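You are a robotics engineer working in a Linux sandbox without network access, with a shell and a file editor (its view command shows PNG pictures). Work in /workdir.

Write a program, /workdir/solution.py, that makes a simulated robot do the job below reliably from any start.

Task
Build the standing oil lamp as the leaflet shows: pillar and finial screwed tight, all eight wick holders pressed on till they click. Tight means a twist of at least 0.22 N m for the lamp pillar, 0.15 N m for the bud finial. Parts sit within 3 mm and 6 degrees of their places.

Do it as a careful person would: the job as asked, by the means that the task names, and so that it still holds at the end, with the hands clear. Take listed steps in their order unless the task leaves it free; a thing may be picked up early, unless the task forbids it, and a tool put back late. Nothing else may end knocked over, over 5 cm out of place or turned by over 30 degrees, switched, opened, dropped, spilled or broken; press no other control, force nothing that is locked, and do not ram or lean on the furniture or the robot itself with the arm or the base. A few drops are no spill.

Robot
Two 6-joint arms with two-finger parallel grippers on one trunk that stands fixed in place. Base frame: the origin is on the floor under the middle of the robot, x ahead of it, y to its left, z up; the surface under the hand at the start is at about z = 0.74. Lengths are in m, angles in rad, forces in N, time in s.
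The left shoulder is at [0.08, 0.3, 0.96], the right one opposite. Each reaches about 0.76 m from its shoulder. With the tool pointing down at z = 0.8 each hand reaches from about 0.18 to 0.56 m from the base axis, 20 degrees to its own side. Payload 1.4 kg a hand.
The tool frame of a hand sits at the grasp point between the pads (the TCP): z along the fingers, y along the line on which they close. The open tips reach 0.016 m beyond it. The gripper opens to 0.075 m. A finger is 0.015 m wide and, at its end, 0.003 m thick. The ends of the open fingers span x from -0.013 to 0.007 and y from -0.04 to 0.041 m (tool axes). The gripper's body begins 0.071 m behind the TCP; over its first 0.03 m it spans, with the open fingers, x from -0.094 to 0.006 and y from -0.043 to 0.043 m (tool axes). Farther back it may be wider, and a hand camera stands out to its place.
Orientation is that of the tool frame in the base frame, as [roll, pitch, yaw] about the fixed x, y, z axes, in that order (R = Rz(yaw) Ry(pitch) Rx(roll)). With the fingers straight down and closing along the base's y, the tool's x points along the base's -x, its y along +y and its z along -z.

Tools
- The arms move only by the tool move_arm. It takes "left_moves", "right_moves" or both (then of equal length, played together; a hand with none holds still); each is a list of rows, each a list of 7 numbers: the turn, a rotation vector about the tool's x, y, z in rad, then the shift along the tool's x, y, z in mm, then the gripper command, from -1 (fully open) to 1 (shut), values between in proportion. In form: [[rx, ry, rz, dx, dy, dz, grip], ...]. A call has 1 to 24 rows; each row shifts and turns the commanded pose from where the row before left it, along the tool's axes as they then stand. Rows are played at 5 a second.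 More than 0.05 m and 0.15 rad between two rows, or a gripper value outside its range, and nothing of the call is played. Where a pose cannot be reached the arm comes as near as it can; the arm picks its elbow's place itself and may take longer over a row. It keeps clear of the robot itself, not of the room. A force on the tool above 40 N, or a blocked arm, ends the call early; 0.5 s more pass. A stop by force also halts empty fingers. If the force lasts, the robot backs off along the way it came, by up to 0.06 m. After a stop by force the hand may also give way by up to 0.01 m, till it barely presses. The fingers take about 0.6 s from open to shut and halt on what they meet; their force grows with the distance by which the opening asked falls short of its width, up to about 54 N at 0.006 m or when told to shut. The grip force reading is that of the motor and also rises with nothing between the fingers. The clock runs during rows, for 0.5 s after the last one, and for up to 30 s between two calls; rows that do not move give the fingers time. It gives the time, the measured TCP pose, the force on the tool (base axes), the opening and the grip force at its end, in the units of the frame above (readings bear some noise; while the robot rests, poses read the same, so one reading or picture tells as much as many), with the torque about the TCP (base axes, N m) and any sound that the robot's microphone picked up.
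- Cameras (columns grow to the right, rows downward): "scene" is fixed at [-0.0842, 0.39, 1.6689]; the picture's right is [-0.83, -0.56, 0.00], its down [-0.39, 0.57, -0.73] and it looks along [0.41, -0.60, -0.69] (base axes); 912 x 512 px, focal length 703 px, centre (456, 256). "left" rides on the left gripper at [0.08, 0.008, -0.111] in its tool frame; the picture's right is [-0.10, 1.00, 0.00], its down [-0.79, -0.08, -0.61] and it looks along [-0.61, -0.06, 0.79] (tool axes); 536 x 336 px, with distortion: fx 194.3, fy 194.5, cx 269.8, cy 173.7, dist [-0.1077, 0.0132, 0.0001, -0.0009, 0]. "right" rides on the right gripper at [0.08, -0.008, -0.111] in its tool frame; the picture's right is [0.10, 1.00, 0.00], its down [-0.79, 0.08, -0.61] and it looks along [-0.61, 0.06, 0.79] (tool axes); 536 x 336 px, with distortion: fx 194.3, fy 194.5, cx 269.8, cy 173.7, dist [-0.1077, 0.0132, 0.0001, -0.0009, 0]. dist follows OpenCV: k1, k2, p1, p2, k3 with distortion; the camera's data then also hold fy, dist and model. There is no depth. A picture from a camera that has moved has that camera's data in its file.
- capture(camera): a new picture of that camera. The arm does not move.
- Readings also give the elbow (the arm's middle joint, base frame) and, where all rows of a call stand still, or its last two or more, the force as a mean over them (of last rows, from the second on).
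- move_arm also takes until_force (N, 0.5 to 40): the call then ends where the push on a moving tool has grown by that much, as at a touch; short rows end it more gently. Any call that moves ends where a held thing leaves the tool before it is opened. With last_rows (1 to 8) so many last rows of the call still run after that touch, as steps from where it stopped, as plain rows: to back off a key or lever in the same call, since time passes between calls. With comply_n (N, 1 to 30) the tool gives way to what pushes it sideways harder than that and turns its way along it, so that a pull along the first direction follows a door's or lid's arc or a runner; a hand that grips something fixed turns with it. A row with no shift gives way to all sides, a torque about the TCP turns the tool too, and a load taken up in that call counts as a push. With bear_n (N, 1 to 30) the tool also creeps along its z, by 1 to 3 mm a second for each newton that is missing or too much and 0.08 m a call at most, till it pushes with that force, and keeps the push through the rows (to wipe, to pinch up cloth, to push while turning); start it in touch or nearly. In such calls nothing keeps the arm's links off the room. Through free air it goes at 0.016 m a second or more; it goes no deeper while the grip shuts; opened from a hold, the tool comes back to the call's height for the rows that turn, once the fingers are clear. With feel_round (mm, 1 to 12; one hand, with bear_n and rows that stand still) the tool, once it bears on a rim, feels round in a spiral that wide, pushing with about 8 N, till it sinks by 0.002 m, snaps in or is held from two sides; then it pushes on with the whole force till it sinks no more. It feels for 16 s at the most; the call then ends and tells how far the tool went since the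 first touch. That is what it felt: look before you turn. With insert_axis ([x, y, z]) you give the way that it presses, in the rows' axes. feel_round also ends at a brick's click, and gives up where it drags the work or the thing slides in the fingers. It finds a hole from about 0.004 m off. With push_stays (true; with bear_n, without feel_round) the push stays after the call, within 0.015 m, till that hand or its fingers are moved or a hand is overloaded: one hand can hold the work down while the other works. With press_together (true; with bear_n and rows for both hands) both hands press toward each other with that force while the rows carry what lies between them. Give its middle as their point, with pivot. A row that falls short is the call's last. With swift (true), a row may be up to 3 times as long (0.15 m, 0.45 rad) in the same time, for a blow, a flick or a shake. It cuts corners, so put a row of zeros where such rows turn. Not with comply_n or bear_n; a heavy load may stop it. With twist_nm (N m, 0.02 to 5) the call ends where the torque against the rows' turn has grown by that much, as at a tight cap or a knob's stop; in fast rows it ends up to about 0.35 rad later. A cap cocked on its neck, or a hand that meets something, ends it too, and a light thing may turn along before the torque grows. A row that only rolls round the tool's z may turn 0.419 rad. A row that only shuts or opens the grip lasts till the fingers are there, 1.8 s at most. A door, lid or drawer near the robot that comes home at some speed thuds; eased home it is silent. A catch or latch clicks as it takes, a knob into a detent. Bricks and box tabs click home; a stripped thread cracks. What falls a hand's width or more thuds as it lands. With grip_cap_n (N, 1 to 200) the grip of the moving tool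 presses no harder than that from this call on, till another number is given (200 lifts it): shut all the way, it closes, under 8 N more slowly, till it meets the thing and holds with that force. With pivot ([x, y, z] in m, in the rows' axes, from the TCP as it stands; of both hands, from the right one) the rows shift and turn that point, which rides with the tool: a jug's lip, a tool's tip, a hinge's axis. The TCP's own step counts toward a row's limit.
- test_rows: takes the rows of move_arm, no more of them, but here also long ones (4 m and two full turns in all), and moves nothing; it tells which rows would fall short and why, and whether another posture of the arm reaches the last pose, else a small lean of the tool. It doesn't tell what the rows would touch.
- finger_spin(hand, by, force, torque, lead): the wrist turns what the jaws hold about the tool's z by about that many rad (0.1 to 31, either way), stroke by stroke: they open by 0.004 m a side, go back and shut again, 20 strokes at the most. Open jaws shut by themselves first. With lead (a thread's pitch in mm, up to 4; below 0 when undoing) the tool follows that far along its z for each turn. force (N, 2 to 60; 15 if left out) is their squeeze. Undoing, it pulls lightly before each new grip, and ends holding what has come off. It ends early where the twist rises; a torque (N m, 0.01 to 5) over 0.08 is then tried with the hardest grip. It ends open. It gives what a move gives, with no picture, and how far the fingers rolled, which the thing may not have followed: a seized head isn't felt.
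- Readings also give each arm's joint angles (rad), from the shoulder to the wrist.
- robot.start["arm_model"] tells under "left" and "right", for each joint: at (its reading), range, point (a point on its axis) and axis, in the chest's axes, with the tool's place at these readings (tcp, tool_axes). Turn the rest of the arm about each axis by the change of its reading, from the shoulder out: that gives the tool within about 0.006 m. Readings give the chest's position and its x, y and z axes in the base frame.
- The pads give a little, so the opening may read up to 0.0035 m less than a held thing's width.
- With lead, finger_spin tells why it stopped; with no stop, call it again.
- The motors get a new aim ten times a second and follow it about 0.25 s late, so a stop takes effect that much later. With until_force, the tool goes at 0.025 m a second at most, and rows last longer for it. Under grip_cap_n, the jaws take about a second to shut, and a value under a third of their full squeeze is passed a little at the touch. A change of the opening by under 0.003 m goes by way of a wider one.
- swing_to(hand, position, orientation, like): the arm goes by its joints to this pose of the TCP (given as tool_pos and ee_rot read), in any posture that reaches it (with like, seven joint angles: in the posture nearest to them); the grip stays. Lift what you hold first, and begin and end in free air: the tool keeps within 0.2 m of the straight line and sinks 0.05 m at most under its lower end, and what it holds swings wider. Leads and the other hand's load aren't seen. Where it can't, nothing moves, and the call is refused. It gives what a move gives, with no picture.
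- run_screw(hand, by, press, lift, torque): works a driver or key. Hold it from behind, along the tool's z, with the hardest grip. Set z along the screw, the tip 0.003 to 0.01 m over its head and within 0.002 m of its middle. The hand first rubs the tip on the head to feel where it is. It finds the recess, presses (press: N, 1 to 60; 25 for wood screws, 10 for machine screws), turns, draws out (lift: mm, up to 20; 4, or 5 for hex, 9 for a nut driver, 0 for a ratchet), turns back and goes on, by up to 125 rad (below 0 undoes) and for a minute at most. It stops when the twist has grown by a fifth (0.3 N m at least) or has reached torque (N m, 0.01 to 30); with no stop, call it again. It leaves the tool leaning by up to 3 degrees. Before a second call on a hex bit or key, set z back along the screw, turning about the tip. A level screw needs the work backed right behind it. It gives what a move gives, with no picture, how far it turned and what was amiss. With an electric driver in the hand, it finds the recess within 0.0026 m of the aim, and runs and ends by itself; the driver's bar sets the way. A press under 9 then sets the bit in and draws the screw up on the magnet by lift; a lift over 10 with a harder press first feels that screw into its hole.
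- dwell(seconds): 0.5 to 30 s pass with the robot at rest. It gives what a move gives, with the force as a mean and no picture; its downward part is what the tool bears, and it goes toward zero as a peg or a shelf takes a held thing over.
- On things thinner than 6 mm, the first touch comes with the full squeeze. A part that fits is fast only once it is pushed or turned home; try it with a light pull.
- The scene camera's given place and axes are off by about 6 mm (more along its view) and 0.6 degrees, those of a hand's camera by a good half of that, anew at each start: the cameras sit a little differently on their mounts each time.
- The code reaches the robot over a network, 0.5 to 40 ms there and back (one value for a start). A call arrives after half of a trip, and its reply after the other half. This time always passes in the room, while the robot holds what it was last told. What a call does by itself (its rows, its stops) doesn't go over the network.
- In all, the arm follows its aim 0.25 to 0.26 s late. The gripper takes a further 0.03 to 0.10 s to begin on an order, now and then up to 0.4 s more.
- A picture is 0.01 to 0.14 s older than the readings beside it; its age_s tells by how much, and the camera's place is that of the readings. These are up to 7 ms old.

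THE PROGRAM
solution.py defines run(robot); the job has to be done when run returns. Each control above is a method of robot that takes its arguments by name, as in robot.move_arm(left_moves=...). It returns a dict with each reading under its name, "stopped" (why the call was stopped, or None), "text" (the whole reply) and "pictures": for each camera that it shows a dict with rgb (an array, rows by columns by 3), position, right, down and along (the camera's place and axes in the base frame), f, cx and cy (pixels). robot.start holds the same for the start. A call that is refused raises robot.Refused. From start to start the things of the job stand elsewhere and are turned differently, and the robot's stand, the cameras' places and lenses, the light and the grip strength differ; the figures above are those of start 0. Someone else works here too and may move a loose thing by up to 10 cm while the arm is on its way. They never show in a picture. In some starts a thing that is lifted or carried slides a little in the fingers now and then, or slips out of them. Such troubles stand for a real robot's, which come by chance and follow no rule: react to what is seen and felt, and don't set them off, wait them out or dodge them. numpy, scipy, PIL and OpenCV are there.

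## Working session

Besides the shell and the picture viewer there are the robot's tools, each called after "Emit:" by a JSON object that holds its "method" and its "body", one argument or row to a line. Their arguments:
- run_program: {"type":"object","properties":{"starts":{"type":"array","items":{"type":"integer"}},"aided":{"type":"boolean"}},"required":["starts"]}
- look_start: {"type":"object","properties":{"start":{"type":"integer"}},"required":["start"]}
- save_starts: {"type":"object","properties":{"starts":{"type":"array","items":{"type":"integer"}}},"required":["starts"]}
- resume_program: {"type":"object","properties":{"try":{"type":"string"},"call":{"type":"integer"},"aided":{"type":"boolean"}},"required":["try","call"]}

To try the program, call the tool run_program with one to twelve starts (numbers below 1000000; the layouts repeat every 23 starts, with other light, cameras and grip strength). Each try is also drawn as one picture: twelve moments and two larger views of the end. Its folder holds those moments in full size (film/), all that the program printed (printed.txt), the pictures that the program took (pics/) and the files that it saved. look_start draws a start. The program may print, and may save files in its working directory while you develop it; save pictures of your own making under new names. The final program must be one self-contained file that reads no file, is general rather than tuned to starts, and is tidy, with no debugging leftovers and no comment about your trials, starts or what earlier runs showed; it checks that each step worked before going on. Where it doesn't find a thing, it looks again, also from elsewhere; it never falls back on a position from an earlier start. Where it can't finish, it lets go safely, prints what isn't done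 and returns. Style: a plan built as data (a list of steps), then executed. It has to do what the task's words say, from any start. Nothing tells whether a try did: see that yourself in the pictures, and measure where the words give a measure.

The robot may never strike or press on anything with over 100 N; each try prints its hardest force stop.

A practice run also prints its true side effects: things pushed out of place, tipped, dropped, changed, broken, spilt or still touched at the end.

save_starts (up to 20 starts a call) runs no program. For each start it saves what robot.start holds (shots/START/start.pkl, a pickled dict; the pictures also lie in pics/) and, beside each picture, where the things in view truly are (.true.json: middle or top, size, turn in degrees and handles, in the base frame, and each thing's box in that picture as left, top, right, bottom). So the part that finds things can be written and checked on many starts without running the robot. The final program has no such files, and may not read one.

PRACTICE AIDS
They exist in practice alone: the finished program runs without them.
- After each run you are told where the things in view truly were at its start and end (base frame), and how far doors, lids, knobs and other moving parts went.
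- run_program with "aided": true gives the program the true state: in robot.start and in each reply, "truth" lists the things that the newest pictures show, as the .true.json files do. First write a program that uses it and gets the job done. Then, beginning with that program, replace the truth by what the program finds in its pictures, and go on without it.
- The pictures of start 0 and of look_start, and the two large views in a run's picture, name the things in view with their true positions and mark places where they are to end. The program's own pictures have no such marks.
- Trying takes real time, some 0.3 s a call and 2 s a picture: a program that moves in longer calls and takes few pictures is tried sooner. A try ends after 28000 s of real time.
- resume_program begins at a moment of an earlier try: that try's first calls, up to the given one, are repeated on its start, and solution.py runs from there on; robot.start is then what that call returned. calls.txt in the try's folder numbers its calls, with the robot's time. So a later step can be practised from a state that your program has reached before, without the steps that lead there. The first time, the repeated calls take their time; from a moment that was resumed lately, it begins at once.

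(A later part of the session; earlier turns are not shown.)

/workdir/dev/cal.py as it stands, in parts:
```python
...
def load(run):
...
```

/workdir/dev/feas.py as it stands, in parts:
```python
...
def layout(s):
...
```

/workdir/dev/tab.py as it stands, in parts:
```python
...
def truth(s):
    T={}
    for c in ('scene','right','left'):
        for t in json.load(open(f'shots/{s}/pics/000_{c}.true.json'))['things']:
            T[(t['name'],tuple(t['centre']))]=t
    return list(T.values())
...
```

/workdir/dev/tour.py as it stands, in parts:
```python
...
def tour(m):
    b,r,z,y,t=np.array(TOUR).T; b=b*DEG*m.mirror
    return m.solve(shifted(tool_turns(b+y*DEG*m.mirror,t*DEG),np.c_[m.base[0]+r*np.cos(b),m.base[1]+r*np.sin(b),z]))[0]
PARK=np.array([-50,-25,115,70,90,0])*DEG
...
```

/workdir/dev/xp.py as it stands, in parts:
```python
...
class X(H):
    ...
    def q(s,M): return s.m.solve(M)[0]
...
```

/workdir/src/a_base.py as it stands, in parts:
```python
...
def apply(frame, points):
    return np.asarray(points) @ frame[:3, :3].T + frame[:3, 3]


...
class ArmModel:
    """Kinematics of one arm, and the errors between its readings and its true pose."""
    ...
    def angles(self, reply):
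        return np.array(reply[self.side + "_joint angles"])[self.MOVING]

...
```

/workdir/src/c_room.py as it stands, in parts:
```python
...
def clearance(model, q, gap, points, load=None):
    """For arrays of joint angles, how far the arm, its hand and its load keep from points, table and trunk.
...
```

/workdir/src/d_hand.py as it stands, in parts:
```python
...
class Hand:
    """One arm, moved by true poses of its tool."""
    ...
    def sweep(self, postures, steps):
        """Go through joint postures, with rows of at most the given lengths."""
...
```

```bash
cd /workdir; cat src/d_hand.py dev/tour.py dev/cal.py dev/feas.py solution.py
```

```text
from c_room import *


# ---------------------------------------------------------------- moving a hand

class Trouble(Exception):
    """A step did not go as meant."""


class Hand:
    """One arm, moved by true poses of its tool."""

    OPEN = 0.075

    def __init__(self, robot, side):
        self.robot, self.side, self.reply = robot, side, robot.start
        self.model = ArmModel(robot.start, side)
        self.command, self.grip = self.model.read(robot.start), -1.0
        self.lead, self.slack = np.zeros(6), np.zeros(6)
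        self.load, self.sounds = None, ""

    @property
    def q(self):
        return self.model.solve(self.model.read(self.reply))[0]

    @property
    def tool(self):
        return self.model.correction(self.q, self.slack) @ self.model.read(self.reply)

    @property
    def gap(self):
        return self.reply[self.side + "_finger_gap"]

    @property
    def push(self):
        """The force with which the hand bears down."""
        return self.reply.get(self.side + "_mean force", self.reply[self.side + "_wrist_force"])[2]

    @property
    def twist(self):
        return self.reply[self.side + "_wrist_torque"][2]

    def as_read(self, tool):
        """The pose that the arm reads when its tool truly stands at this one."""
        q = self.model.postures(tool)[0]
        for _ in range(2):
            read = inverse(self.model.correction(q, self.slack)) @ tool
            q = self.model.solve(read)[0]
        return read

    def rows_to(self, command, step=0.045):
        start, self.command = self.command, command
        change = inverse(start) @ command
        count = int(max(length(change[:3, 3]) / step, length(rotvec(change)) / 0.145)) + 1
        poses = [between(start, command, k / count) for k in range(count + 1)]
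        changes = [inverse(a) @ b for a, b in zip(poses, poses[1:])]
        return [np.r_[rotvec(change), change[:3, 3] / MM, self.grip].tolist() for change in changes]

    def still(self, count):
        return [[0.0] * 6 + [self.grip]] * count

    def play(self, rows, **options):
        """Play rows. Returns why they were cut short, or None."""
        for first in range(0, len(rows), 24):
            self.reply = self.robot.move_arm(**{self.side + "_moves": rows[first:first + 24]}, **options)
            self.sounds += str(self.reply.get("heard", ""))
            cause = self.reply["stopped"] or next((key for key in self.reply if "out of reach" in key), None)
            if cause:
                self.command = self.model.read(self.reply)
                self.lead[:] = 0
                return cause
        return None

    def move(self, *tools, step=0.045, rest=2, **options):
        """Go through true poses. Returns why the move was cut short, or None."""
        rows = []
        for tool in tools:
            read = self.as_read(tool)
            rows += self.rows_to(pose(read[:3, 3] + self.lead[3:], rot(self.lead[:3]) @ read[:3, :3]), step)
        return self.play(rows + self.still(rest), **options)

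    def go(self, *tools, **options):
        cause = self.move(*tools, **options)
        if cause:
            raise Trouble(cause)

    def sweep(self, postures, steps):
        """Go through joint postures, with rows of at most the given lengths."""
        self.lead[:], self.slack, rows = 0, np.zeros(6), []
        for q, step in zip(postures, steps):
            rows += self.rows_to(self.model.forward(q)[0], step)
        cause = self.play(rows + self.still(2))
        if cause:
            raise Trouble(cause)

    def miss(self, tool):
        now = self.tool
        return np.r_[rotvec(tool @ inverse(now)), tool[:3, 3] - now[:3, 3]]

    def learn(self, tool, axes=(1, 1, 1)):
        """Lead the command by what the soft joints fall short of this pose."""
        miss = self.miss(tool)
        self.lead += 0.7 * np.r_[miss[:3] * (abs(miss[:3]) > 0.6 * DEG), miss[3:] * axes]
        self.lead = np.clip(self.lead, *np.outer((-1, 1), np.repeat((4 * DEG, 0.02), 3)))

    def settle(self, tool, tolerance=0.7 * MM, step=0.012):
        for _ in range(5):
            self.go(tool, step=step)
            miss = self.miss(tool)
            if length(miss[3:]) < tolerance and length(miss[:3]) < 1.2 * DEG:
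                break
            self.learn(tool)

    def open_to(self, gap):
        self.grip = float(np.clip(1 - 2 * gap / self.OPEN, -1, 1))
        self.play(self.still(3))

    def shut(self):
        self.grip = 1.0
        self.play(self.still(4))

    def picture(self):
        return View(self.robot.capture(camera=self.side)["pictures"][self.side], self.model, self.reply)
import sys; sys.path.insert(0,'/workdir/src')
from d_hand import *
TOUR = [(-10, .22, .98, 50, 5), (-45, .24, .99, 20, 22), (-35, .26, .93, -35, 8), (-15, .29, 1.02, 0, 30), (0, .29, .93, -55, 12),
        (15, .22, .99, -20, 18), (25, .32, .95, 40, 25), (50, .33, .98, 0, 32), (42, .30, 1.0, -45, 20), (30, .30, .93, 0, -8)]
def tour(m):
    b,r,z,y,t=np.array(TOUR).T; b=b*DEG*m.mirror
    return m.solve(shifted(tool_turns(b+y*DEG*m.mirror,t*DEG),np.c_[m.base[0]+r*np.cos(b),m.base[1]+r*np.sin(b),z]))[0]
PARK=np.array([-50,-25,115,70,90,0])*DEG
if __name__=='__main__':
    import pickle; np.set_printoptions(precision=3,suppress=True)
    st=pickle.load(open('shots/0/start.pkl','rb')); m=ArmModel(st,'right'); q=np.vstack([tour(m),PARK]); print(q/DEG, m.margin(q)/DEG, clearance(m,q,.075,np.zeros((1,3))))
    T,sk=m.tools(q); C=apply_each(T,hand_corners(.075)); print(C[...,0].max(1),C[...,2].min(1),sk[:,-1],T[-1])
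import sys,pickle,time; sys.path.insert(0,'/workdir/src')
from d_hand import *
np.set_printoptions(precision=2,suppress=True,linewidth=190)
import os
def load(run):
    st,L,scene,T=pickle.load(open(f'/workdir/runs/{run}/tour.pkl','rb')); M={k:ArmModel(st,k) for k in('right','left')}
    V=[View(p,M[s],r) for s,p,r in L]; f=f'/workdir/runs/{run}/cal.pkl'; table=TableMap()
    if os.path.exists(f):
        E,S=pickle.load(open(f,'rb'))
        for k in M: M[k].errors=E[k]
        for v,s in zip(V,S): v.slack=s; v.place()
    else:
        t=time.time(); n=table.calibrate(V); print(run,n,'%.0fs'%(time.time()-t),[ (k,M[k].errors[:6]/DEG,M[k].errors[18:20]/DEG,M[k].errors[20:]/MM) for k in M],flush=True)
        pickle.dump(({k:M[k].errors for k in M},[v.slack for v in V]),open(f,'wb'))
    return st,M,V,scene,T
def ortho(V,z=TABLE_Z,cell=.002):
    P=np.moveaxis(np.mgrid[.95:.1:-cell,.75:-.95:-cell],0,-1); P=np.dstack([P,np.full(P.shape[:2],z)]); S=[]
    for v in V:
        u=v.project(P); a=sample(v.rgb,u); a[~v.inside(u)|(a.max(-1)<45)|(length(P-v.eye)>.7)]=np.nan; S.append(a)
    import warnings; warnings.simplefilter('ignore')
    return np.nan_to_num(np.nanmedian(S,0)).astype(np.uint8)[...,::-1]
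if __name__=='__main__':
    for run in sys.argv[1:]:
        st,M,V,scene,T=load(run); cv2.imwrite(f'/workdir/view/o_{run}.png',ortho(V))
import sys,pickle,time; sys.path.insert(0,'/workdir/src'); sys.path.insert(0,'/workdir/dev')
from c_room import *
from tab import truth
NAMES={'oil lamp foot':FOOT,'drip plate':DRIP_PLATE,'pot-shaped knop':KNOP,'ribbed ring':RING,'five-beaked oil dish':FIVE_DISH,'lamp baluster':BALUSTER,'three-beaked oil dish':THREE_DISH,'lamp pillar':PILLAR,'bud finial':FINIAL,'wick holder':HOLDER}
SEAT={FOOT:0,DRIP_PLATE:32,KNOP:56,RING:86,PILLAR:104,FIVE_DISH:144,BALUSTER:168,THREE_DISH:200,FINIAL:222}
def layout(s):
    T=[]
    for t in truth(s):
        sh=NAMES[t['name']]; c=np.r_[t['centre'][:2],t['foot_top_z'][0]]; y=(t['yaw']+270)*DEG
        if sh is FIVE_DISH: c=c+along(y)*-.0073
        if sh is THREE_DISH: c=c+along(y)*-.007
        T.append((sh,pose(c,rot([0,0,y]))))
    f=[F for sh,F in T if sh is FOOT][0][:3,3]; a=45*DEG if s in(1,7,9,13,18,19,20) else 0
    R=pose(f,rot([0,0,a])); u,v=grid(np.arange(-.185,.186,.012),np.arange(0,1.01,.04))
    leaf=apply(R,np.c_[.115+.10*v,u,.286*v]); u,v=grid(np.arange(-.045,.046,.006),np.arange(-.085,.086,.006))
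    return T,f,np.vstack([leaf,apply(R,np.c_[u-.147,v,0*u+.012])])
def rate(m,tools,lifts,gap,pts):
    Q=[m.postures(raised(tools,l)) for l in lifts]; mg=np.min([x[1] for x in Q],0); room=np.full(len(tools),-1.)
    ok=mg>3*DEG
    for q,_ in Q:
        if ok.any():
            r=clearance(m,q[ok],gap,pts); room[ok]=np.where(room[ok]<-.5,r,np.minimum(room[ok],r)); ok&=room>.001
    return ok,room,mg
TILTS=np.arange(-25,56,5)
def cands(m,p,h,yaws=np.arange(-110,111,10)):
    t,y=grid(TILTS,yaws); return shifted(tool_turns(heading(p-m.base)+y*DEG,t*DEG)@pose((0,0,-.009)),p+UP*h),t,y
def rng(t): return '%d..%d'%(t.min(),t.max()) if len(t) else '-'
if __name__=='__main__':
  st=pickle.load(open('shots/0/start.pkl','rb')); M={k:ArmModel(st,k) for k in('right','left')}
  for s in map(int,sys.argv[1:]):
    T,f,fix=layout(s); m=min(M.values(),key=lambda m:length((f-m.base)[:2])); o='%d %s r%.2f '%(s,m.side[0],length((f-m.base)[:2])); lamp=[fix,FOOT.cloud+f]
    for sh in (DRIP_PLATE,KNOP,RING,PILLAR,FIVE_DISH,BALUSTER,THREE_DISH,FINIAL):
        p=f+UP*SEAT[sh]*MM; tip=.114 if SEAT[sh]<140 else .232; lift=tip-SEAT[sh]*MM+.008
        C,t,y=cands(m,p,sh.grip_height); ok,room,mg=rate(m,C,(0,lift/2,lift),sh.grip_width+.008,np.vstack(lamp))
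        o+='| %s %s '%(sh.name[:4],rng(t[ok])); lamp.append(sh.cloud+p)
        if sh in(PILLAR,FINIAL):
            C,t,y=cands(m,p,.0386 if sh is PILLAR else sh.grip_height,np.arange(-110,111,5)); ok,room,mg=rate(m,C,(0,.006),.042 if sh is PILLAR else .034,np.vstack(lamp))
            n=ok.reshape(len(TILTS),-1).sum(1); o+='screw %d@%d '%(5*n.max()-5,TILTS[n.argmax()])
        if sh.beaks:
            w=[]
            for k in range(sh.beaks):
                pin=p+sh.pins[k]; C,t,y=cands(m,pin,HOLDER.grip_height); ok,room,mg=rate(m,C,(0,.015,.035),.0137+.006,np.vstack(lamp)); w.append(rng(t[ok])); lamp.append(HOLDER.cloud+pin)
            o+='['+' '.join(w)+']'
    print(o,flush=True)
import sys,pickle; sys.path.insert(0,'/workdir/dev')
from tour import *
def run(robot):
    L=[]; T={}
    for side in ('right','left'):
        h=Hand(robot,side)
        for q in list(tour(h.model))+[PARK]:
            P=np.linspace(h.q,q,7)[1:]; h.sweep(P,[.045]*6)
            c=robot.capture(camera=side); L.append((side,c['pictures'][side],{k:v for k,v in h.reply.items() if k not in('text','truth')}))
            for t in c['truth']: T[t['name'],tuple(t['centre'])]=t
    pickle.dump((robot.start,L,robot.capture(camera='scene')['pictures']['scene'],list(T.values())),open('tour.pkl','wb'))
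```

View /workdir/start0/pics/000_scene.png

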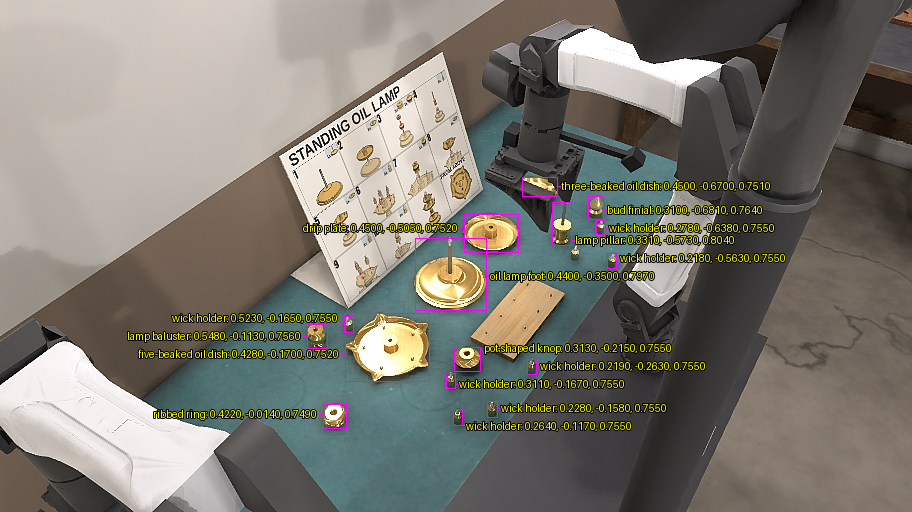

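```bash
cd /workdir; cat dev/tab.py dev/crop.py dev/show.py; ls shots view | head -120; cat > dev/t7.py <<'E'
from cal import *
st,M,V,scene,T=load('013_start15')
ims=[np.uint8(v.rgb[...,::-1]) for v in V[:12]]
cv2.imwrite('/workdir/view/a.png',np.vstack([np.hstack(ims[i:i+3]) for i in range(0,12,3)]))
for t in T: print(t)
E
cd dev; OMP_NUM_THREADS=1 python t7.py | cut -c1-260 | head -8
```

```text
import json,pickle,numpy as np
def truth(s):
    T={}
    for c in ('scene','right','left'):
        for t in json.load(open(f'shots/{s}/pics/000_{c}.true.json'))['things']:
            T[(t['name'],tuple(t['centre']))]=t
    return list(T.values())
if __name__=='__main__':
  for s in range(23):
    d=pickle.load(open(f'shots/{s}/start.pkl','rb'))
    T=truth(s)
    f=[t for t in T if t['name']=='oil lamp foot'][0]
    dl=[np.hypot(t['centre'][0]-.06,t['centre'][1]-.3) for t in T]; dr=[np.hypot(t['centre'][0]-.06,t['centre'][1]+.3) for t in T]
    print(s,'foot',f['centre'],f['yaw'],'n',len(T),'wicks',sum(t['name']=='wick holder' for t in T),'tilted',[(t['name'][:4],t['tilt']) for t in T if t['tilt']],'footdist L %.2f R %.2f'%(np.hypot(f['centre'][0]-.06,f['centre'][1]-.3),np.hypot(f['centre'][0]-.06,f['centre'][1]+.3)),'maxR %.2f minR %.2f maxL %.2f maxbest %.2f'%(max(dr),min(dr),max(dl),max(np.minimum(dl,dr))), 'cam',np.round(d['pictures']['scene']['position'],2),d['pictures']['scene']['f'], d['chest position'])
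  print(set(t['name'] for s in range(23) for t in truth(s)))
import sys,pickle
sys.path.insert(0,'src')
from a_base import *
def views(run,errs,reg=True):
    st,log=pickle.load(open(run+'/log.pkl','rb')); arm=ArmModel(st,'right'); arm.errors=pickle.load(open(errs,'rb'))
    return st,log,[View(l['pic'],arm,l['r']) for l in log]
def virt(v,c,size,n=360):
    # upright virtual pinhole view aimed at c
    z=unit(c-v.eye); x=unit(np.cross(z,UP)); y=np.cross(z,x); g=(np.mgrid[:n,:n]-(n-1)/2)*size/n
    P=c+g[1][...,None]*x+g[0][...,None]*y
    return cv2.remap(v.rgb,v.project(P).astype(np.float32),None,cv2.INTER_CUBIC).clip(0,255).astype(np.uint8)[...,::-1].copy()
def sheet(ims,cols):
    ims=ims+[ims[0]*0]*(-len(ims)%cols); return np.vstack([np.hstack(ims[i:i+cols]) for i in range(0,len(ims),cols)])
if __name__=='__main__':
    ims=[]
    for s,ids in ((0,range(0,10)),(8,range(0,20))):
        st,log,V=views(f'runs/006_start{s}',f'runs/005_start{s}/errors.pkl')
        for i in ids:
            t=[t for t in st['truth'] if t['name']==log[i]['tag'][0]][0]; c=np.array(log[i]['tag'][1])
            im=virt(V[i],c,max(t['size'])*1.25+.012,300); cv2.putText(im,'%d/%d %.0f el%.0f'%(s,i,length(c-V[i].eye)/MM,np.degrees(np.arcsin(unit(V[i].eye-c)[2]))),(3,14),0,.5,(255,255,255),1); ims.append(im)
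    cv2.imwrite('view/a.png',sheet(ims,6))
def load(s):
    st,e,out=pickle.load(open(f'dev/views{s}.pkl','rb')); arm=ArmModel(st,'right'); arm.errors=e; V=[]
    for p,r,sl in out:
        v=View(p,arm,r); v.slack=sl; v.place(); V.append(v)
    return st,V
def visible(v,c):
    u=v.project(np.array(c)); l=apply(inverse(v.tool),c); return v.inside(u,15) and not (u[1]>150 and abs(u[0]-268)>35 and abs(u[0]-268)<140) and not(u[1]>235 and abs(u[0]-268)<140)
import sys,pickle,cv2,numpy as np
run=sys.argv[1]; L=pickle.load(open(f'runs/{run}/log.pkl','rb'))
if len(sys.argv)==2: print([(i,l['tag']) for i,l in enumerate(L)]); sys.exit()
ims=[]
for i in sys.argv[2:]:
    im=L[int(i)]['pic']['rgb'][20:250,130:410,::-1]; im=cv2.resize(im,None,fx=1.9,fy=1.9,interpolation=cv2.INTER_CUBIC); cv2.putText(im,i,(5,20),0,.6,(255,255,255),2); ims.append(im)
ims+= [ims[0]*0]*(-len(ims)%3)
cv2.imwrite('view/a.png',np.vstack([np.hstack(ims[i:i+3]) for i in range(0,len(ims),3)]))
shots:
0
1
10
11
12
13
14
15
16
17
18
19
2
20
21
22
3
4
5
6
7
8
9

view:
a.png
all0.png
all1.png
b.png
lay.png
leaf1.png
mask.png
o_013_start10.png
o_013_start13.png
o_013_start15.png
o_013_start5.png
o_013_start7.png
o_013_start9.png
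p_baluster.png
p_drip.png
p_finial.png
p_five.png
p_foot.png
p_holder.png
p_knop.png
p_pillar.png
p_ring.png
p_three.png
{'name': 'oil lamp foot', 'centre': [0.494, -0.295, 0.797], 'size': [0.13, 0.13, 0.114], 'yaw': -90.0, 'tilt': 0, 'foot_top_z': [0.74, 0.854]}
{'name': 'drip plate', 'centre': [0.507, -0.449, 0.752], 'size': [0.106, 0.106, 0.024], 'yaw': -79.0, 'tilt': 0, 'foot_top_z': [0.74, 0.764]}
{'name': 'pot-shaped knop', 'centre': [0.352, -0.088, 0.755], 'size': [0.043, 0.043, 0.03], 'yaw': -14.0, 'tilt': 0, 'foot_top_z': [0.74, 0.77]}
{'name': 'ribbed ring', 'centre': [0.454, 0.046, 0.749], 'size': [0.035, 0.035, 0.018], 'yaw': 52.0, 'tilt': 0, 'foot_top_z': [0.74, 0.758]}
{'name': 'five-beaked oil dish', 'centre': [0.489, -0.124, 0.752], 'size': [0.145, 0.139, 0.024], 'yaw': -96.0, 'tilt': 0, 'foot_top_z': [0.74, 0.764]}
{'name': 'lamp baluster', 'centre': [0.33, -0.17, 0.756], 'size': [0.032, 0.032, 0.032], 'yaw': 146.0, 'tilt': 0, 'foot_top_z': [0.74, 0.772]}
{'name': 'three-beaked oil dish', 'centre': [0.396, -0.677, 0.751], 'size': [0.101, 0.103, 0.022], 'yaw': -2.0, 'tilt': 0, 'foot_top_z': [0.74, 0.762]}
{'name': 'lamp pillar', 'centre': [0.468, -0.577, 0.804], 'size': [0.034, 0.034, 0.128], 'yaw': 119.0, 'tilt': 0, 'foot_top_z': [0.74, 0.868]}
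```

View /workdir/view/a.png

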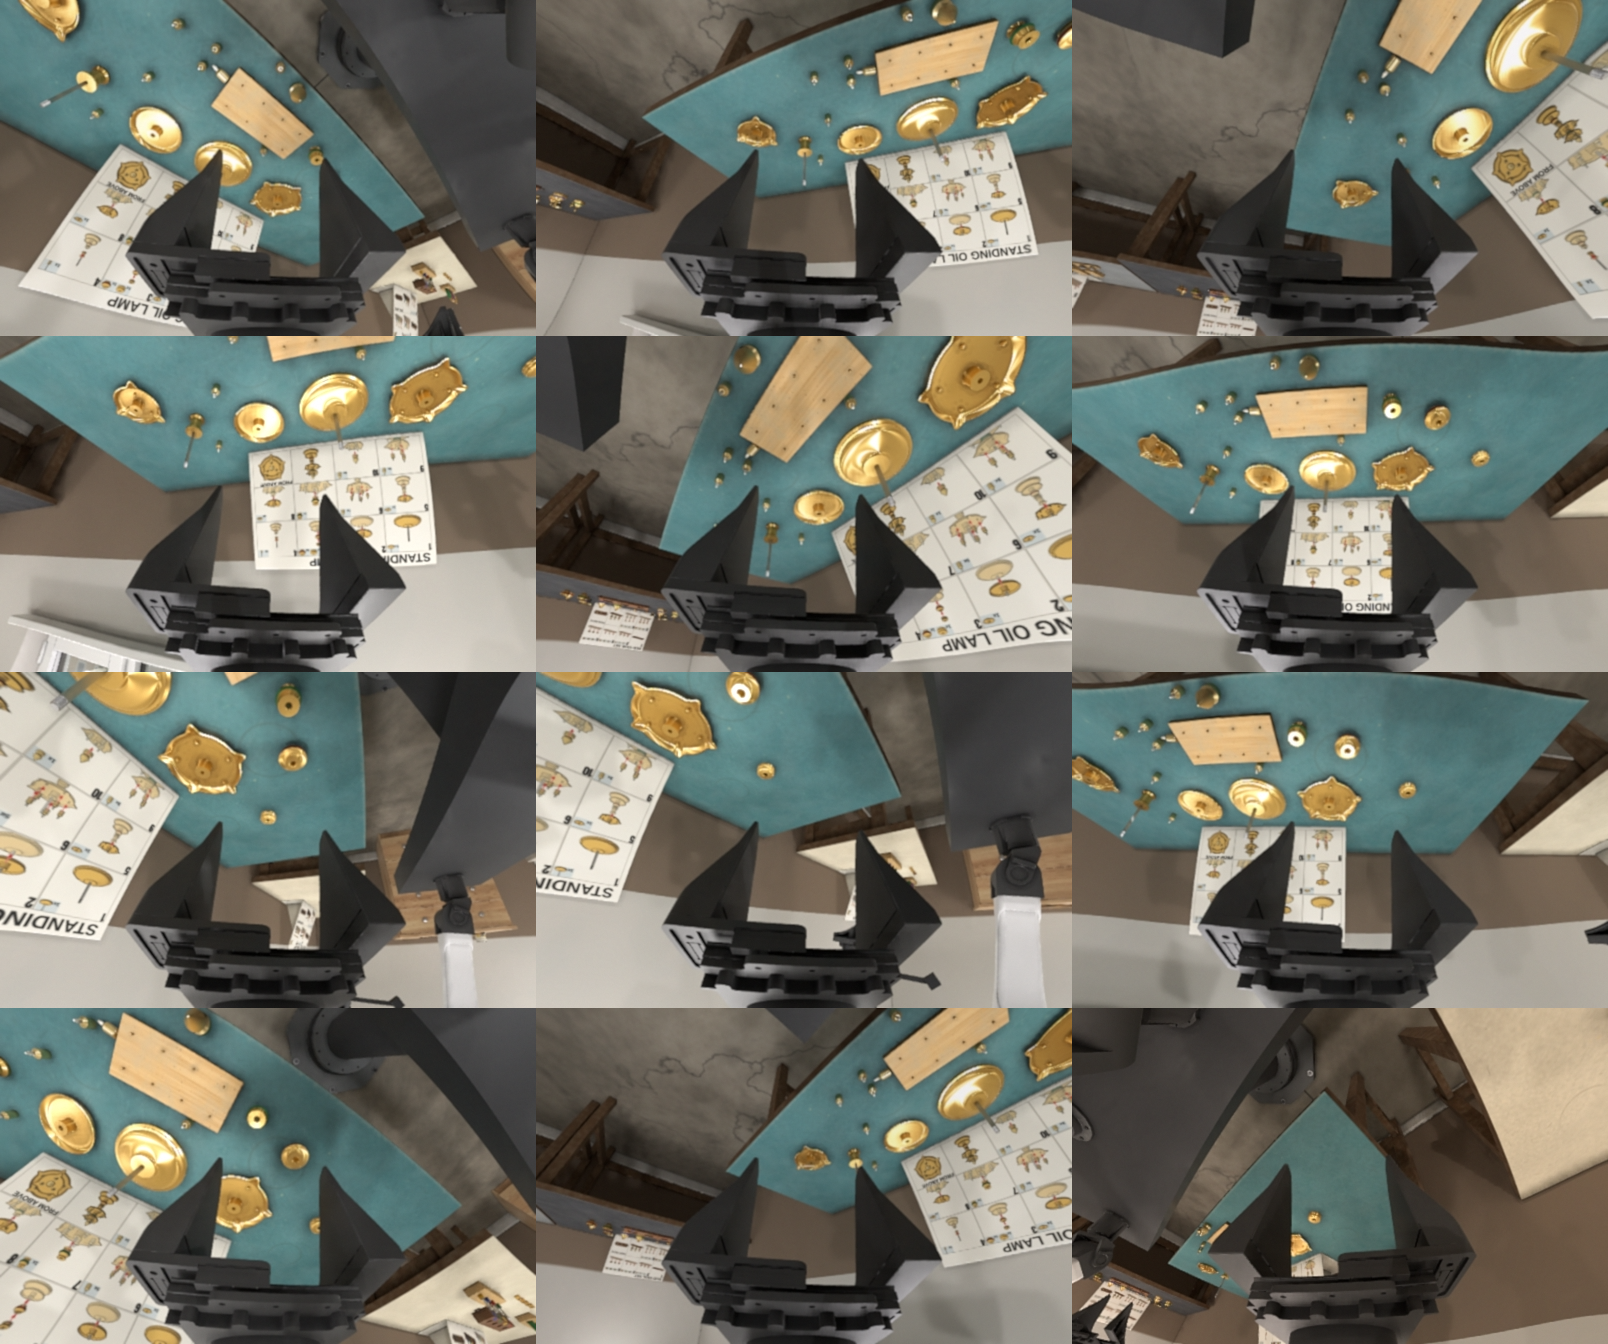

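View /workdir/view/lay.png

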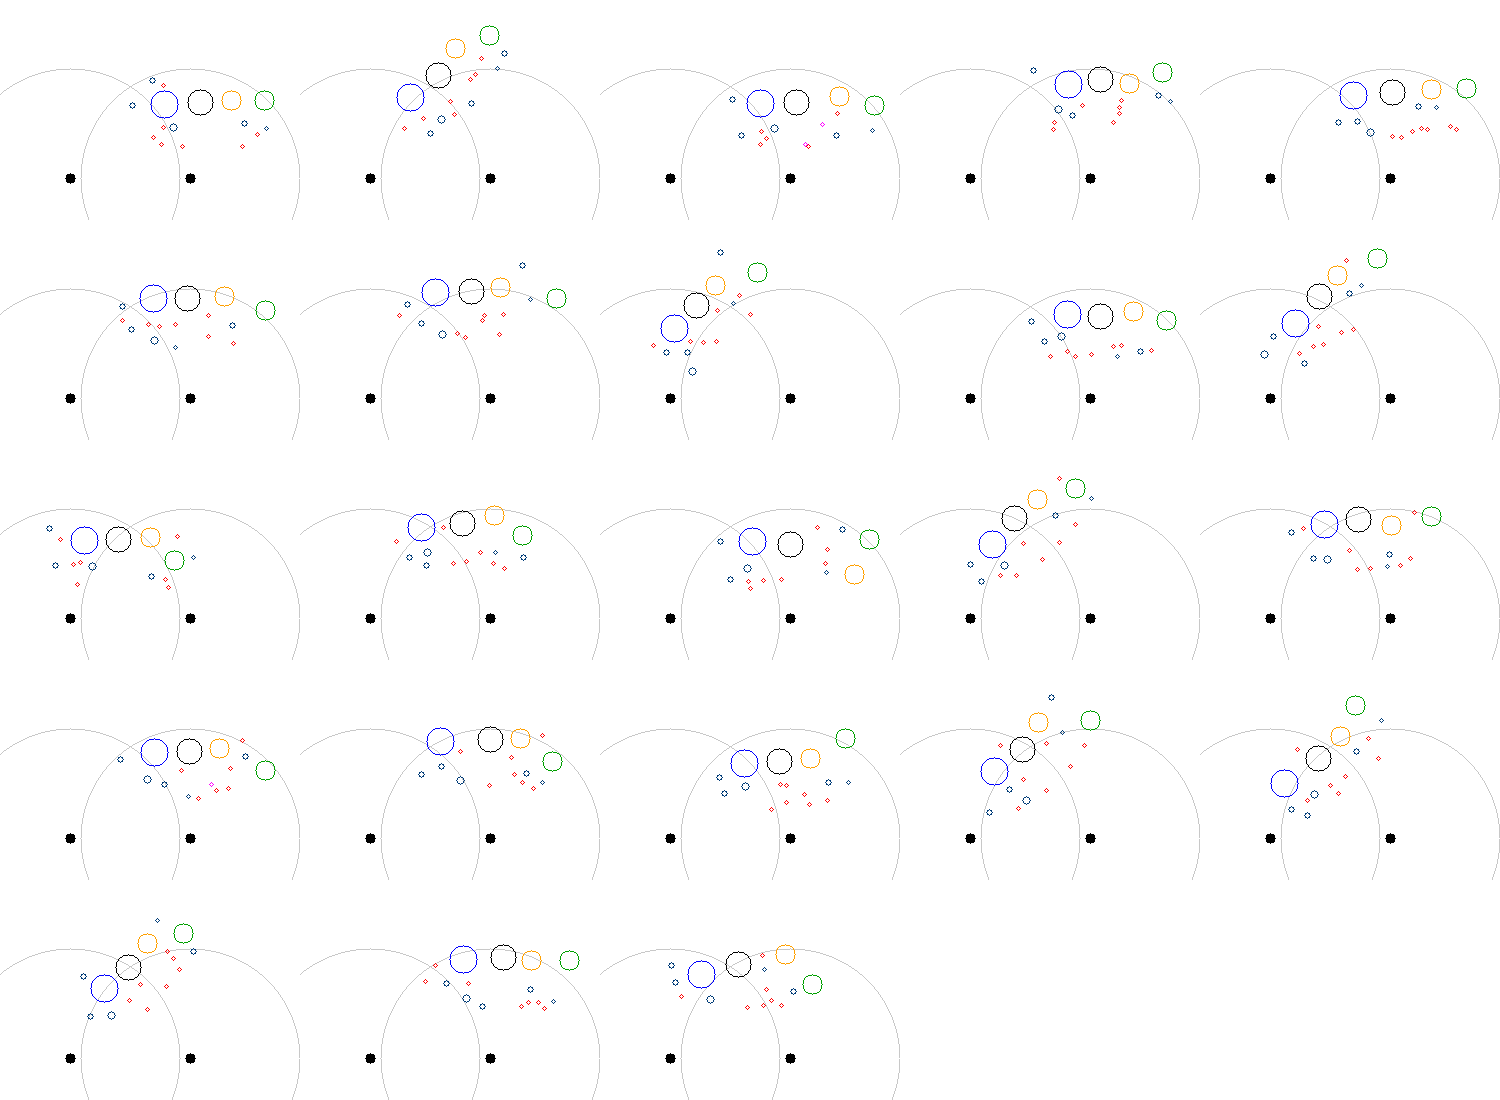

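```bash
cd /workdir; cat dev/hb.py dev/xp.py; cat > dev/t8.py <<'E'
import sys,pickle; sys.path.insert(0,'/workdir/dev')
from feas import *
from tour import *
for s in range(23):
    st=pickle.load(open(f'shots/{s}/start.pkl','rb')); T,f,fix=layout(s); pts=np.vstack([fix]+[apply(F,sh.cloud) for sh,F in T]); o=str(s)
    for k in('right','left'):
        m=ArmModel(st,k); q=np.vstack([m.angles(st),PARK,tour(m),PARK]); r=[clearance(m,np.linspace(a,b,12),.075,pts).min() for a,b in zip(q,q[1:])]
        o+=' %s %s q0 %s'%(k,' '.join('%d'%(x/MM) for x in r),np.round(q[0]/DEG).astype(int))
    print(o)
E
OMP_NUM_THREADS=1 python dev/t8.py
```

```text
import sys,pickle,time
sys.path.insert(0,'/workdir/src')
from b_shapes import *
np.set_printoptions(precision=2,suppress=True,linewidth=170)
OUT=open('out.txt','a')
def say(*a): print(*a,file=OUT,flush=True)
def errs(st):
    e=pickle.load(open(f'/workdir/dev/errors{st}.pkl','rb')); e[20]-=.0017; return e
class H:
    def __init__(s,robot,side,errors=None):
        s.r=robot; s.side=side; s.m=ArmModel(robot.start,side); s.cmd=s.m.read(robot.start); s.g=-1; s.last=robot.start; s.log=[]
        if errors is not None: s.m.errors=errors
    def toread(s,M):
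        q,_=s.m.solve(M); N=inverse(s.m.correction(q))@M; q,mg=s.m.solve(N); return inverse(s.m.correction(q))@M
    def margin(s,M): return s.m.solve(s.toread(M))[1]
    def true(s): return s.m.correction(s.m.angles(s.last))@s.m.read(s.last)
    def rows(s,B,step=.04,astep=.14):
        A=s.cmd; n=int(max(1,np.ceil(length(B[:3,3]-A[:3,3])/step),np.ceil(length(rotvec(inverse(A)@B))/astep))); o=[]
        for i in range(n):
            D=inverse(between(A,B,i/n))@between(A,B,(i+1)/n); o.append([float(x) for x in (*rotvec(D),*(D[:3,3]/MM),s.g)])
        s.cmd=B.copy(); return o
    def play(s,rows,**kw):
        while rows:
            s.last=s.r.move_arm(**{s.side+'_moves':rows[:24]},**kw); rows=rows[24:]
            x=[k+': '+str(v) for k,v in s.last.items() if k not in getattr(s,'keys',s.r.start) and 'mean' not in k and 'allow' not in k and 'so far' not in k]
            if x or s.last['stopped']: say('  !',s.last['stopped'],x)
            if s.last['stopped'] or any('reach' in k for k in x): s.cmd=s.m.read(s.last); break
        return s.last
    def go(s,*Ms,rest=3,step=.04,**kw):
        rows=[]
        for M in Ms: rows+=s.rows(s.toread(M),step)
        return s.play(rows+[[0,0,0,0,0,0,s.g]]*rest,**kw)
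    def err(s,M):
        P=s.true(); return np.r_[(P[:3,3]-M[:3,3])/MM,rotvec(P@inverse(M))/DEG]
    def grip(s,g,**kw):
        s.g=g; return s.go(rest=4,**kw)
    def snap(s,tag=None):
        c=s.r.capture(camera=s.side); p=c['pictures'][s.side]; s.truth=c.get('truth')
        s.log.append(dict(tag=tag,r={k:v for k,v in s.last.items() if k not in('pictures','text','truth','arm_model')},pic=p,truth=c.get('truth'),h=s.side)); return c
    def F(s): return np.array(s.last[s.side+'_wrist_force']),np.array(s.last[s.side+'_wrist_torque'])
    def dither(s,amp=np.array([.5,.5,.6,1.3,1.3,1.3]),seq=(1,1,-.8,-.8,.6,.6,-.45,-.45,.3,.3,-.15,-.15,0)):
        q=s.m.solve(s.cmd)[0]; C=s.cmd.copy(); F0=s.m.chain(q)[0]; rows=[]
        for a in seq: rows+=s.rows(s.m.chain(q+a*amp*DEG)[0]@inverse(F0)@C)
        s.play(rows+[[0,0,0,0,0,0,s.g]]*2)
    def dq(s): return (s.m.solve(s.m.read(s.last))[0]-s.m.solve(s.cmd)[0])/DEG
    def thing(s,name,near=None):
        s.snap(name); T=[t for t in s.truth if name in t['name']]
        if near is not None: T.sort(key=lambda t:length(np.array(t['centre'])-near))
        return T[0] if T else None
import sys; sys.path.insert(0,'/workdir/dev')
from hb import *
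import os
def table_for(st):
    f=f'/workdir/dev/map{st}.pkl'
    if os.path.exists(f): return pickle.load(open(f,'rb'))
    s,e,out=pickle.load(open(f'/workdir/dev/views{st}.pkl','rb')); arm=ArmModel(s,'right'); arm.errors=e; T=TableMap()
    for p,r,sl in out[:40]:
        v=View(p,arm,r); v.slack=sl; v.place(); T.add(T.grain(v))
    pickle.dump((e,T),open(f,'wb')); return e,T
class X(H):
    def __init__(s,robot,st=0):
        e,s.T=table_for(st); s0=pickle.load(open(f'/workdir/dev/views{st}.pkl','rb'))[0]
        s.r=robot; s.side='right'; s.m=ArmModel(s0,'right'); s.m.errors=e; s.last=robot.start; s.cmd=s.m.read(s.last); s.log=[]; s.keys=set(s0); s.t0=s0['truth']; s.n=0
        s.g=-1
    def bearing(s,p): return heading(p-s.m.base)
    def view(s,tag=None):
        s.snap(tag); v=View(s.log[-1]['pic'],s.m,s.last); s.T.register(v); return v
    def at(s,name,k=0):
        t=[t for t in s.t0 if name in t['name']][k]; return np.r_[t['centre'][:2],t['foot_top_z'][0]],t['yaw']*DEG
    def travel(s,M,z=None,**kw):
        A=s.true(); z=z or max(A[2,3],M[2,3])
        return s.go(raised(A,z-A[2,3]),raised(M,z-M[2,3]),M,**kw)
    def locate(s,shape,p,yaw=0,up=.05,tilt=10,z=.92,spread=None,yaws=(-45,0,45)):
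        V=[]; sh=SHAPES[shape]
        for i,dy in enumerate(yaws):
            M=pose(p+UP*(sh.height+up),tool_axes(s.bearing(p)+dy*DEG,tilt*DEG))
            s.travel(M,z if i==0 else None); V.append(s.view(shape))
        F=pose(p,rot([0,0,yaw]))
        if p[2]<.745 or sh.beaks: F=max([search(sh,pose(p,rot([0,0,y*DEG])),V,.014 if p[2]<.745 else .002,.001) for y in (range(0,360//sh.beaks,4) if sh.beaks else [0])],key=lambda r:r[1])[0]
        F,sc=fit(sh,F,V,spread if spread is not None else np.r_[1e-4,1e-4,.2 if sh.beaks else 0,.005,.005,.0003])
        say('locate',shape,F[:3,3]/MM,'d',(F[:3,3]-p)/MM,'rv',rotvec(F)/DEG,'share %.2f'%sc,[v.matches for v in V]); return F
    def settle(s,M,tol=.4,n=5,dith=True):
        s.go(M)
        if dith: s.dither()
        for i in range(n):
            e=s.err(M)
            if length(e[:3])<tol and length(e[3:])<.4: break
            P=s.true(); C=pose(s.cmd[:3,3]+(M[:3,3]-P[:3,3]),M[:3,:3]@P[:3,:3].T@s.cmd[:3,:3])
            s.play(s.rows(C)+[[0,0,0,0,0,0,s.g]]*3)
        say('  settle',i,s.err(M))
    def nudge(s,d,n=1,rest=2,**kw):
        # true-frame shift of the command
        P=s.true(); C=s.toread(shifted(P,d))@inverse(s.toread(P))@s.cmd
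        return s.play(s.rows(C,step=max(length(d),1e-6)/n*1.02)+[[0,0,0,0,0,0,s.g]]*rest,**kw)
    def gap(s,w,**kw): s.grip(float(np.clip(1-w/.0375,-1,1)),**kw)
    def pick(s,shape,F,h,tilt,width,dy=0,z=.92,**kw):
        M=pose(F[:3,3]+UP*h,tool_axes(s.bearing(F[:3,3])+dy*DEG,tilt*DEG))
        s.g=float(np.clip(1-(width+.014)/.0375,-1,1)); s.travel(raised(M,SHAPES[shape].height-h+.03),z); s.settle(M)
        before=s.true(); s.grip(1,**kw); s.go(rest=2)
        say('pick',shape,'gap',s.last['right_finger_gap'],'force',s.last['right_grip_force'],'err',s.err(M))
        G=inverse(s.true())@F; s.nudge(UP*.03,3); v=s.view('held')
        G2,sc=fit(SHAPES[shape],G,[v],np.r_[.02,.02,.02,.001,.002,.001],carried=True)
        say('  held',G[:3,3]/MM,'->',G2[:3,3]/MM,'rot',rotvec(G2@inverse(G))/DEG,'share %.2f'%sc,'F',s.F()[0]); return G2
    def state(s,G,ref): 
        P=s.true()@G; return 'part %s tilt %s F %s T %s'%((P[:3,3]-ref)/MM,P[:2,2]/DEG,*s.F())
    def save(s): pickle.dump(s.log,open('log.pkl','wb'))
    def tool(s,G,p,yaw,tilt):
        R=tool_axes(yaw,tilt*DEG); a=(R@G[:3,:3])[:,2]; R=rot(np.cross(a,UP))@R
        return pose(p-R@G[:3,3],R)
    def arc(s,centre,angle,dz=0,step=8,rest=2,**kw):
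        P=s.true(); n=int(np.ceil(abs(angle)/step)); C0=s.cmd.copy(); rows=[]; off=C0@inverse(s.toread(P))
        for i in range(1,n+1): rows+=s.rows(off@s.toread(raised(turn_about(centre,UP*angle*DEG*i/n)@P,dz*i/n)),astep=.149)
        return s.play(rows+[[0,0,0,0,0,0,s.g]]*rest,**kw)
    def tr(s,*names):
        s.view('truth'); return [(t['name'][:8],t['centre'],t['yaw'],t['tilt']) for t in s.truth if any(n in t['name'] for n in names) and t['centre'][2]>.775]
    bias=np.zeros(6); drag=np.array([.15,.4,.4,.5,.2,.6])*DEG*.8
    def q(s,M): return s.m.solve(M)[0]
    def aim(s,M,learn=True,rest=2,eps=.04*DEG,**kw):
        N=s.toread(M); goal=s.q(N); now=s.q(s.m.read(s.last)); way=np.sign(goal-now)*(abs(goal-now)>eps)
        C=s.m.chain(goal+s.bias+s.drag*way)[0]@inverse(s.m.chain(goal)[0])@N
        s.play(s.rows(C)+[[0,0,0,0,0,0,s.g]]*rest,**kw)
        miss=goal-s.q(s.m.read(s.last))
        if learn: s.bias=s.bias+miss*abs(way)
        return miss/DEG
    def hyst(s):
        q=s.q(s.cmd); C=s.cmd.copy(); F0=s.m.chain(q)[0]; L=[]
        for a in (1,-1,1,-1):
            s.play(s.rows(s.m.chain(q+a*1.5*DEG)[0]@inverse(F0)@C)+[[0,0,0,0,0,0,s.g]]*2); L.append(-s.dq())
        s.play(s.rows(C)); L=np.array(L); say('hyst drag',(L[2]-L[3])/2,(L[2]-L[1])/2,'bias',(L[2]+L[3])/2)
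        s.drag=.85*(L[2]-L[3])/2*DEG; s.bias=(L[2]+L[3])/2*DEG
    def settle2(s,M,n=5,tol=.3):
        E=[]
        for i in range(n):
            s.aim(M); e=s.err(M); E.append(round(float(length(e[:3])),2))
            if length(e[:3])<tol: break
        say('  settle2',E,e)
0 right 27 25 40 39 40 39 37 36 40 40 40 29 q0 [-13  -7 105  82  90 -13] left 29 25 40 40 40 40 37 36 40 40 40 29 q0 [ 0  4 94 81 90 -1]
1 right 29 25 40 40 40 40 37 36 40 40 40 29 q0 [-40   3  89  87  91 -40] left 29 25 40 40 40 40 37 36 40 40 40 29 q0 [45 20 74 85 90 45]
2 right 29 25 40 40 40 40 37 36 40 40 40 29 q0 [-13  -1  95  86  90 -14] left 29 25 40 40 40 40 37 36 40 40 40 29 q0 [54 37 58 84 89 54]
3 right 29 25 40 40 40 40 37 36 40 40 40 29 q0 [-62  21  83  75  90 -62] left 29 25 40 40 40 40 37 36 40 40 40 29 q0 [53 36 61 83 90 53]
4 right 29 25 40 40 39 39 38 36 40 40 40 29 q0 [-13  14  93  73  90 -14] left 29 25 40 40 40 40 38 36 40 40 40 29 q0 [52 33 65 81 89 52]
5 right 29 25 40 40 39 40 37 36 40 40 40 29 q0 [-16  -2  94  87  91 -16] left 29 25 40 40 40 40 37 36 40 40 40 29 q0 [ 0  5 87 87 91 -1]
6 right 29 25 40 40 40 40 37 36 40 40 40 29 q0 [ -9   3  95  82  90 -10] left 29 25 40 40 40 40 37 36 40 40 40 29 q0 [ 0  4 94 82 89 -1]
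7 right 29 25 40 40 40 40 37 36 40 40 40 29 q0 [45 20 75 85 90 44] left 29 25 40 40 39 39 37 36 40 40 40 29 q0 [ 8 11 86 83 90  8]
8 right 29 25 40 40 40 39 38 36 40 40 40 29 q0 [  1  -6 104  82  90   0] left 29 25 40 40 40 40 38 36 40 40 40 29 q0 [ 0  4 94 82 91 -1]
9 right 29 25 40 40 40 40 38 36 40 40 40 29 q0 [-30   5  88  86  91 -30] left 29 25 40 40 40 40 38 36 40 40 40 29 q0 [30 14 83 83 89 29]
10 right 29 25 40 40 40 40 38 36 40 40 40 29 q0 [43 15 80 84 89 43] left 29 25 40 40 40 40 38 36 40 40 40 29 q0 [13  9 89 82 90 12]
11 right 29 25 40 40 40 40 37 36 40 40 40 29 q0 [  1  -6 103  82  90   0] left 29 25 40 40 40 40 37 36 40 40 40 29 q0 [ 0  4 94 81 90 -1]
12 right 29 25 40 40 40 40 38 36 40 40 40 29 q0 [-31  15  91  73  90 -30] left 29 25 40 40 40 40 38 36 40 40 40 29 q0 [52 32 67 80 89 51]
13 right 29 25 40 40 40 40 37 36 40 40 40 29 q0 [-31   5  94  82  90 -31] left 29 25 40 40 40 40 37 36 40 40 40 29 q0 [30 14 82 83 90 29]
14 right 29 25 40 40 40 40 38 36 40 40 40 29 q0 [ 9  4 94 82 90  9] left 29 25 40 40 40 40 38 36 40 40 40 29 q0 [46 22 71 86 90 46]
15 right 29 25 40 40 40 40 38 36 40 40 40 29 q0 [-20  -1  98  82  90 -20] left 29 25 40 40 40 40 38 36 40 40 40 29 q0 [ 0  4 94 81 91 -1]
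16 right 29 25 40 40 40 40 37 36 40 40 40 29 q0 [-25   3  95  82  91 -24] left 29 25 40 40 40 40 37 36 40 40 40 29 q0 [ 0  4 94 82 90  0]
17 right 29 25 40 40 40 40 37 36 40 40 40 29 q0 [-13  -2 100  82  90 -14] left 29 25 40 40 40 40 37 36 40 40 40 29 q0 [ 0  4 94 81 89 -1]
18 right 29 25 40 40 40 40 37 36 40 40 40 29 q0 [24  3 95 82 90 23] left 29 25 40 40 40 40 37 36 40 40 40 29 q0 [42 13 84 83 89 41]
19 right 29 25 40 40 40 40 37 36 40 40 40 29 q0 [28 11 86 83 90 28] left 29 25 40 40 40 32 32 36 40 40 40 29 q0 [44 18 77 85 90 44]
20 right 29 25 40 40 40 40 38 36 40 40 40 29 q0 [14 10 97 72 90 13] left 29 25 40 40 40 40 38 36 40 40 40 29 q0 [44 16 80 83 89 43]
21 right 29 25 40 39 39 40 38 36 40 40 40 29 q0 [-27  13  84  83  90 -26] left 29 25 40 40 40 40 38 36 40 40 40 29 q0 [ 0  4 94 82 90 -1]
22 right 29 25 40 40 40 40 37 36 40 40 40 29 q0 [14 10 87 83 90 13] left 29 25 40 40 40 40 37 36 40 40 40 29 q0 [40  9 88 83 90 40]
```

```bash
cd /workdir; cat > solution.py <<'E'
import sys,pickle; sys.path.insert(0,'/workdir/dev')
from tour import *
def run(robot):
    L=[]; T={}; H=[Hand(robot,side) for side in ('right','left')]
    for h in H: h.sweep(np.linspace(h.q,PARK,7)[1:],[.045]*6)
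    for h in H:
        for q in list(tour(h.model))+[PARK]:
            P=np.linspace(h.q,q,7)[1:]; h.sweep(P,[.045]*6)
            c=robot.capture(camera=h.side); L.append((h.side,c['pictures'][h.side],{k:v for k,v in h.reply.items() if k not in('text','truth')}))
            for t in c['truth']: T[t['name'],tuple(t['centre'])]=t
    pickle.dump((robot.start,L,robot.capture(camera='scene')['pictures']['scene'],list(T.values())),open('tour.pkl','wb'))
E
OMP_NUM_THREADS=1 python - <<'E'
import sys; sys.path.insert(0,'dev')
from tab import *
for s in range(23):
    T=truth(s); print(s,[(t['centre'],t['tilt'],t['foot_top_z'][0]) for t in T if t['foot_top_z'][0]>.7415 or t['tilt']])
E
```

```text
0 []
1 [([0.443, -0.1, 0.767], 0, 0.752), ([0.552, -0.201, 0.767], 0, 0.752)]
2 [([0.328, -0.463, 0.747], 90, 0.737), ([0.23, -0.378, 0.747], 90, 0.739)]
3 [([0.424, -0.264, 0.767], 0, 0.752)]
4 []
5 [([0.368, -0.392, 0.767], 0, 0.752), ([0.43, -0.229, 0.767], 0, 0.752)]
6 [([0.447, -0.263, 0.767], 0, 0.752), ([0.475, -0.274, 0.767], 0, 0.752)]
7 []
8 [([0.318, -0.416, 0.768], 0, 0.753)]
9 [([0.419, 0.057, 0.767], 0, 0.752)]
10 []
11 [([0.342, -0.181, 0.767], 0, 0.752), ([0.335, -0.118, 0.767], 0, 0.752)]
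12 [([0.254, -0.255, 0.767], 0, 0.752)]
13 []
14 [([0.397, -0.098, 0.767], 0, 0.752)]
15 [([0.329, -0.409, 0.747], 90, 0.739)]
16 []
17 [([0.324, -0.284, 0.767], 0, 0.752), ([0.328, -0.25, 0.767], 0, 0.752)]
18 []
19 [([0.323, -0.003, 0.767], 0, 0.752), ([0.367, -0.076, 0.767], 0, 0.752)]
20 [([0.429, -0.054, 0.767], 0, 0.752)]
21 []
22 []
```

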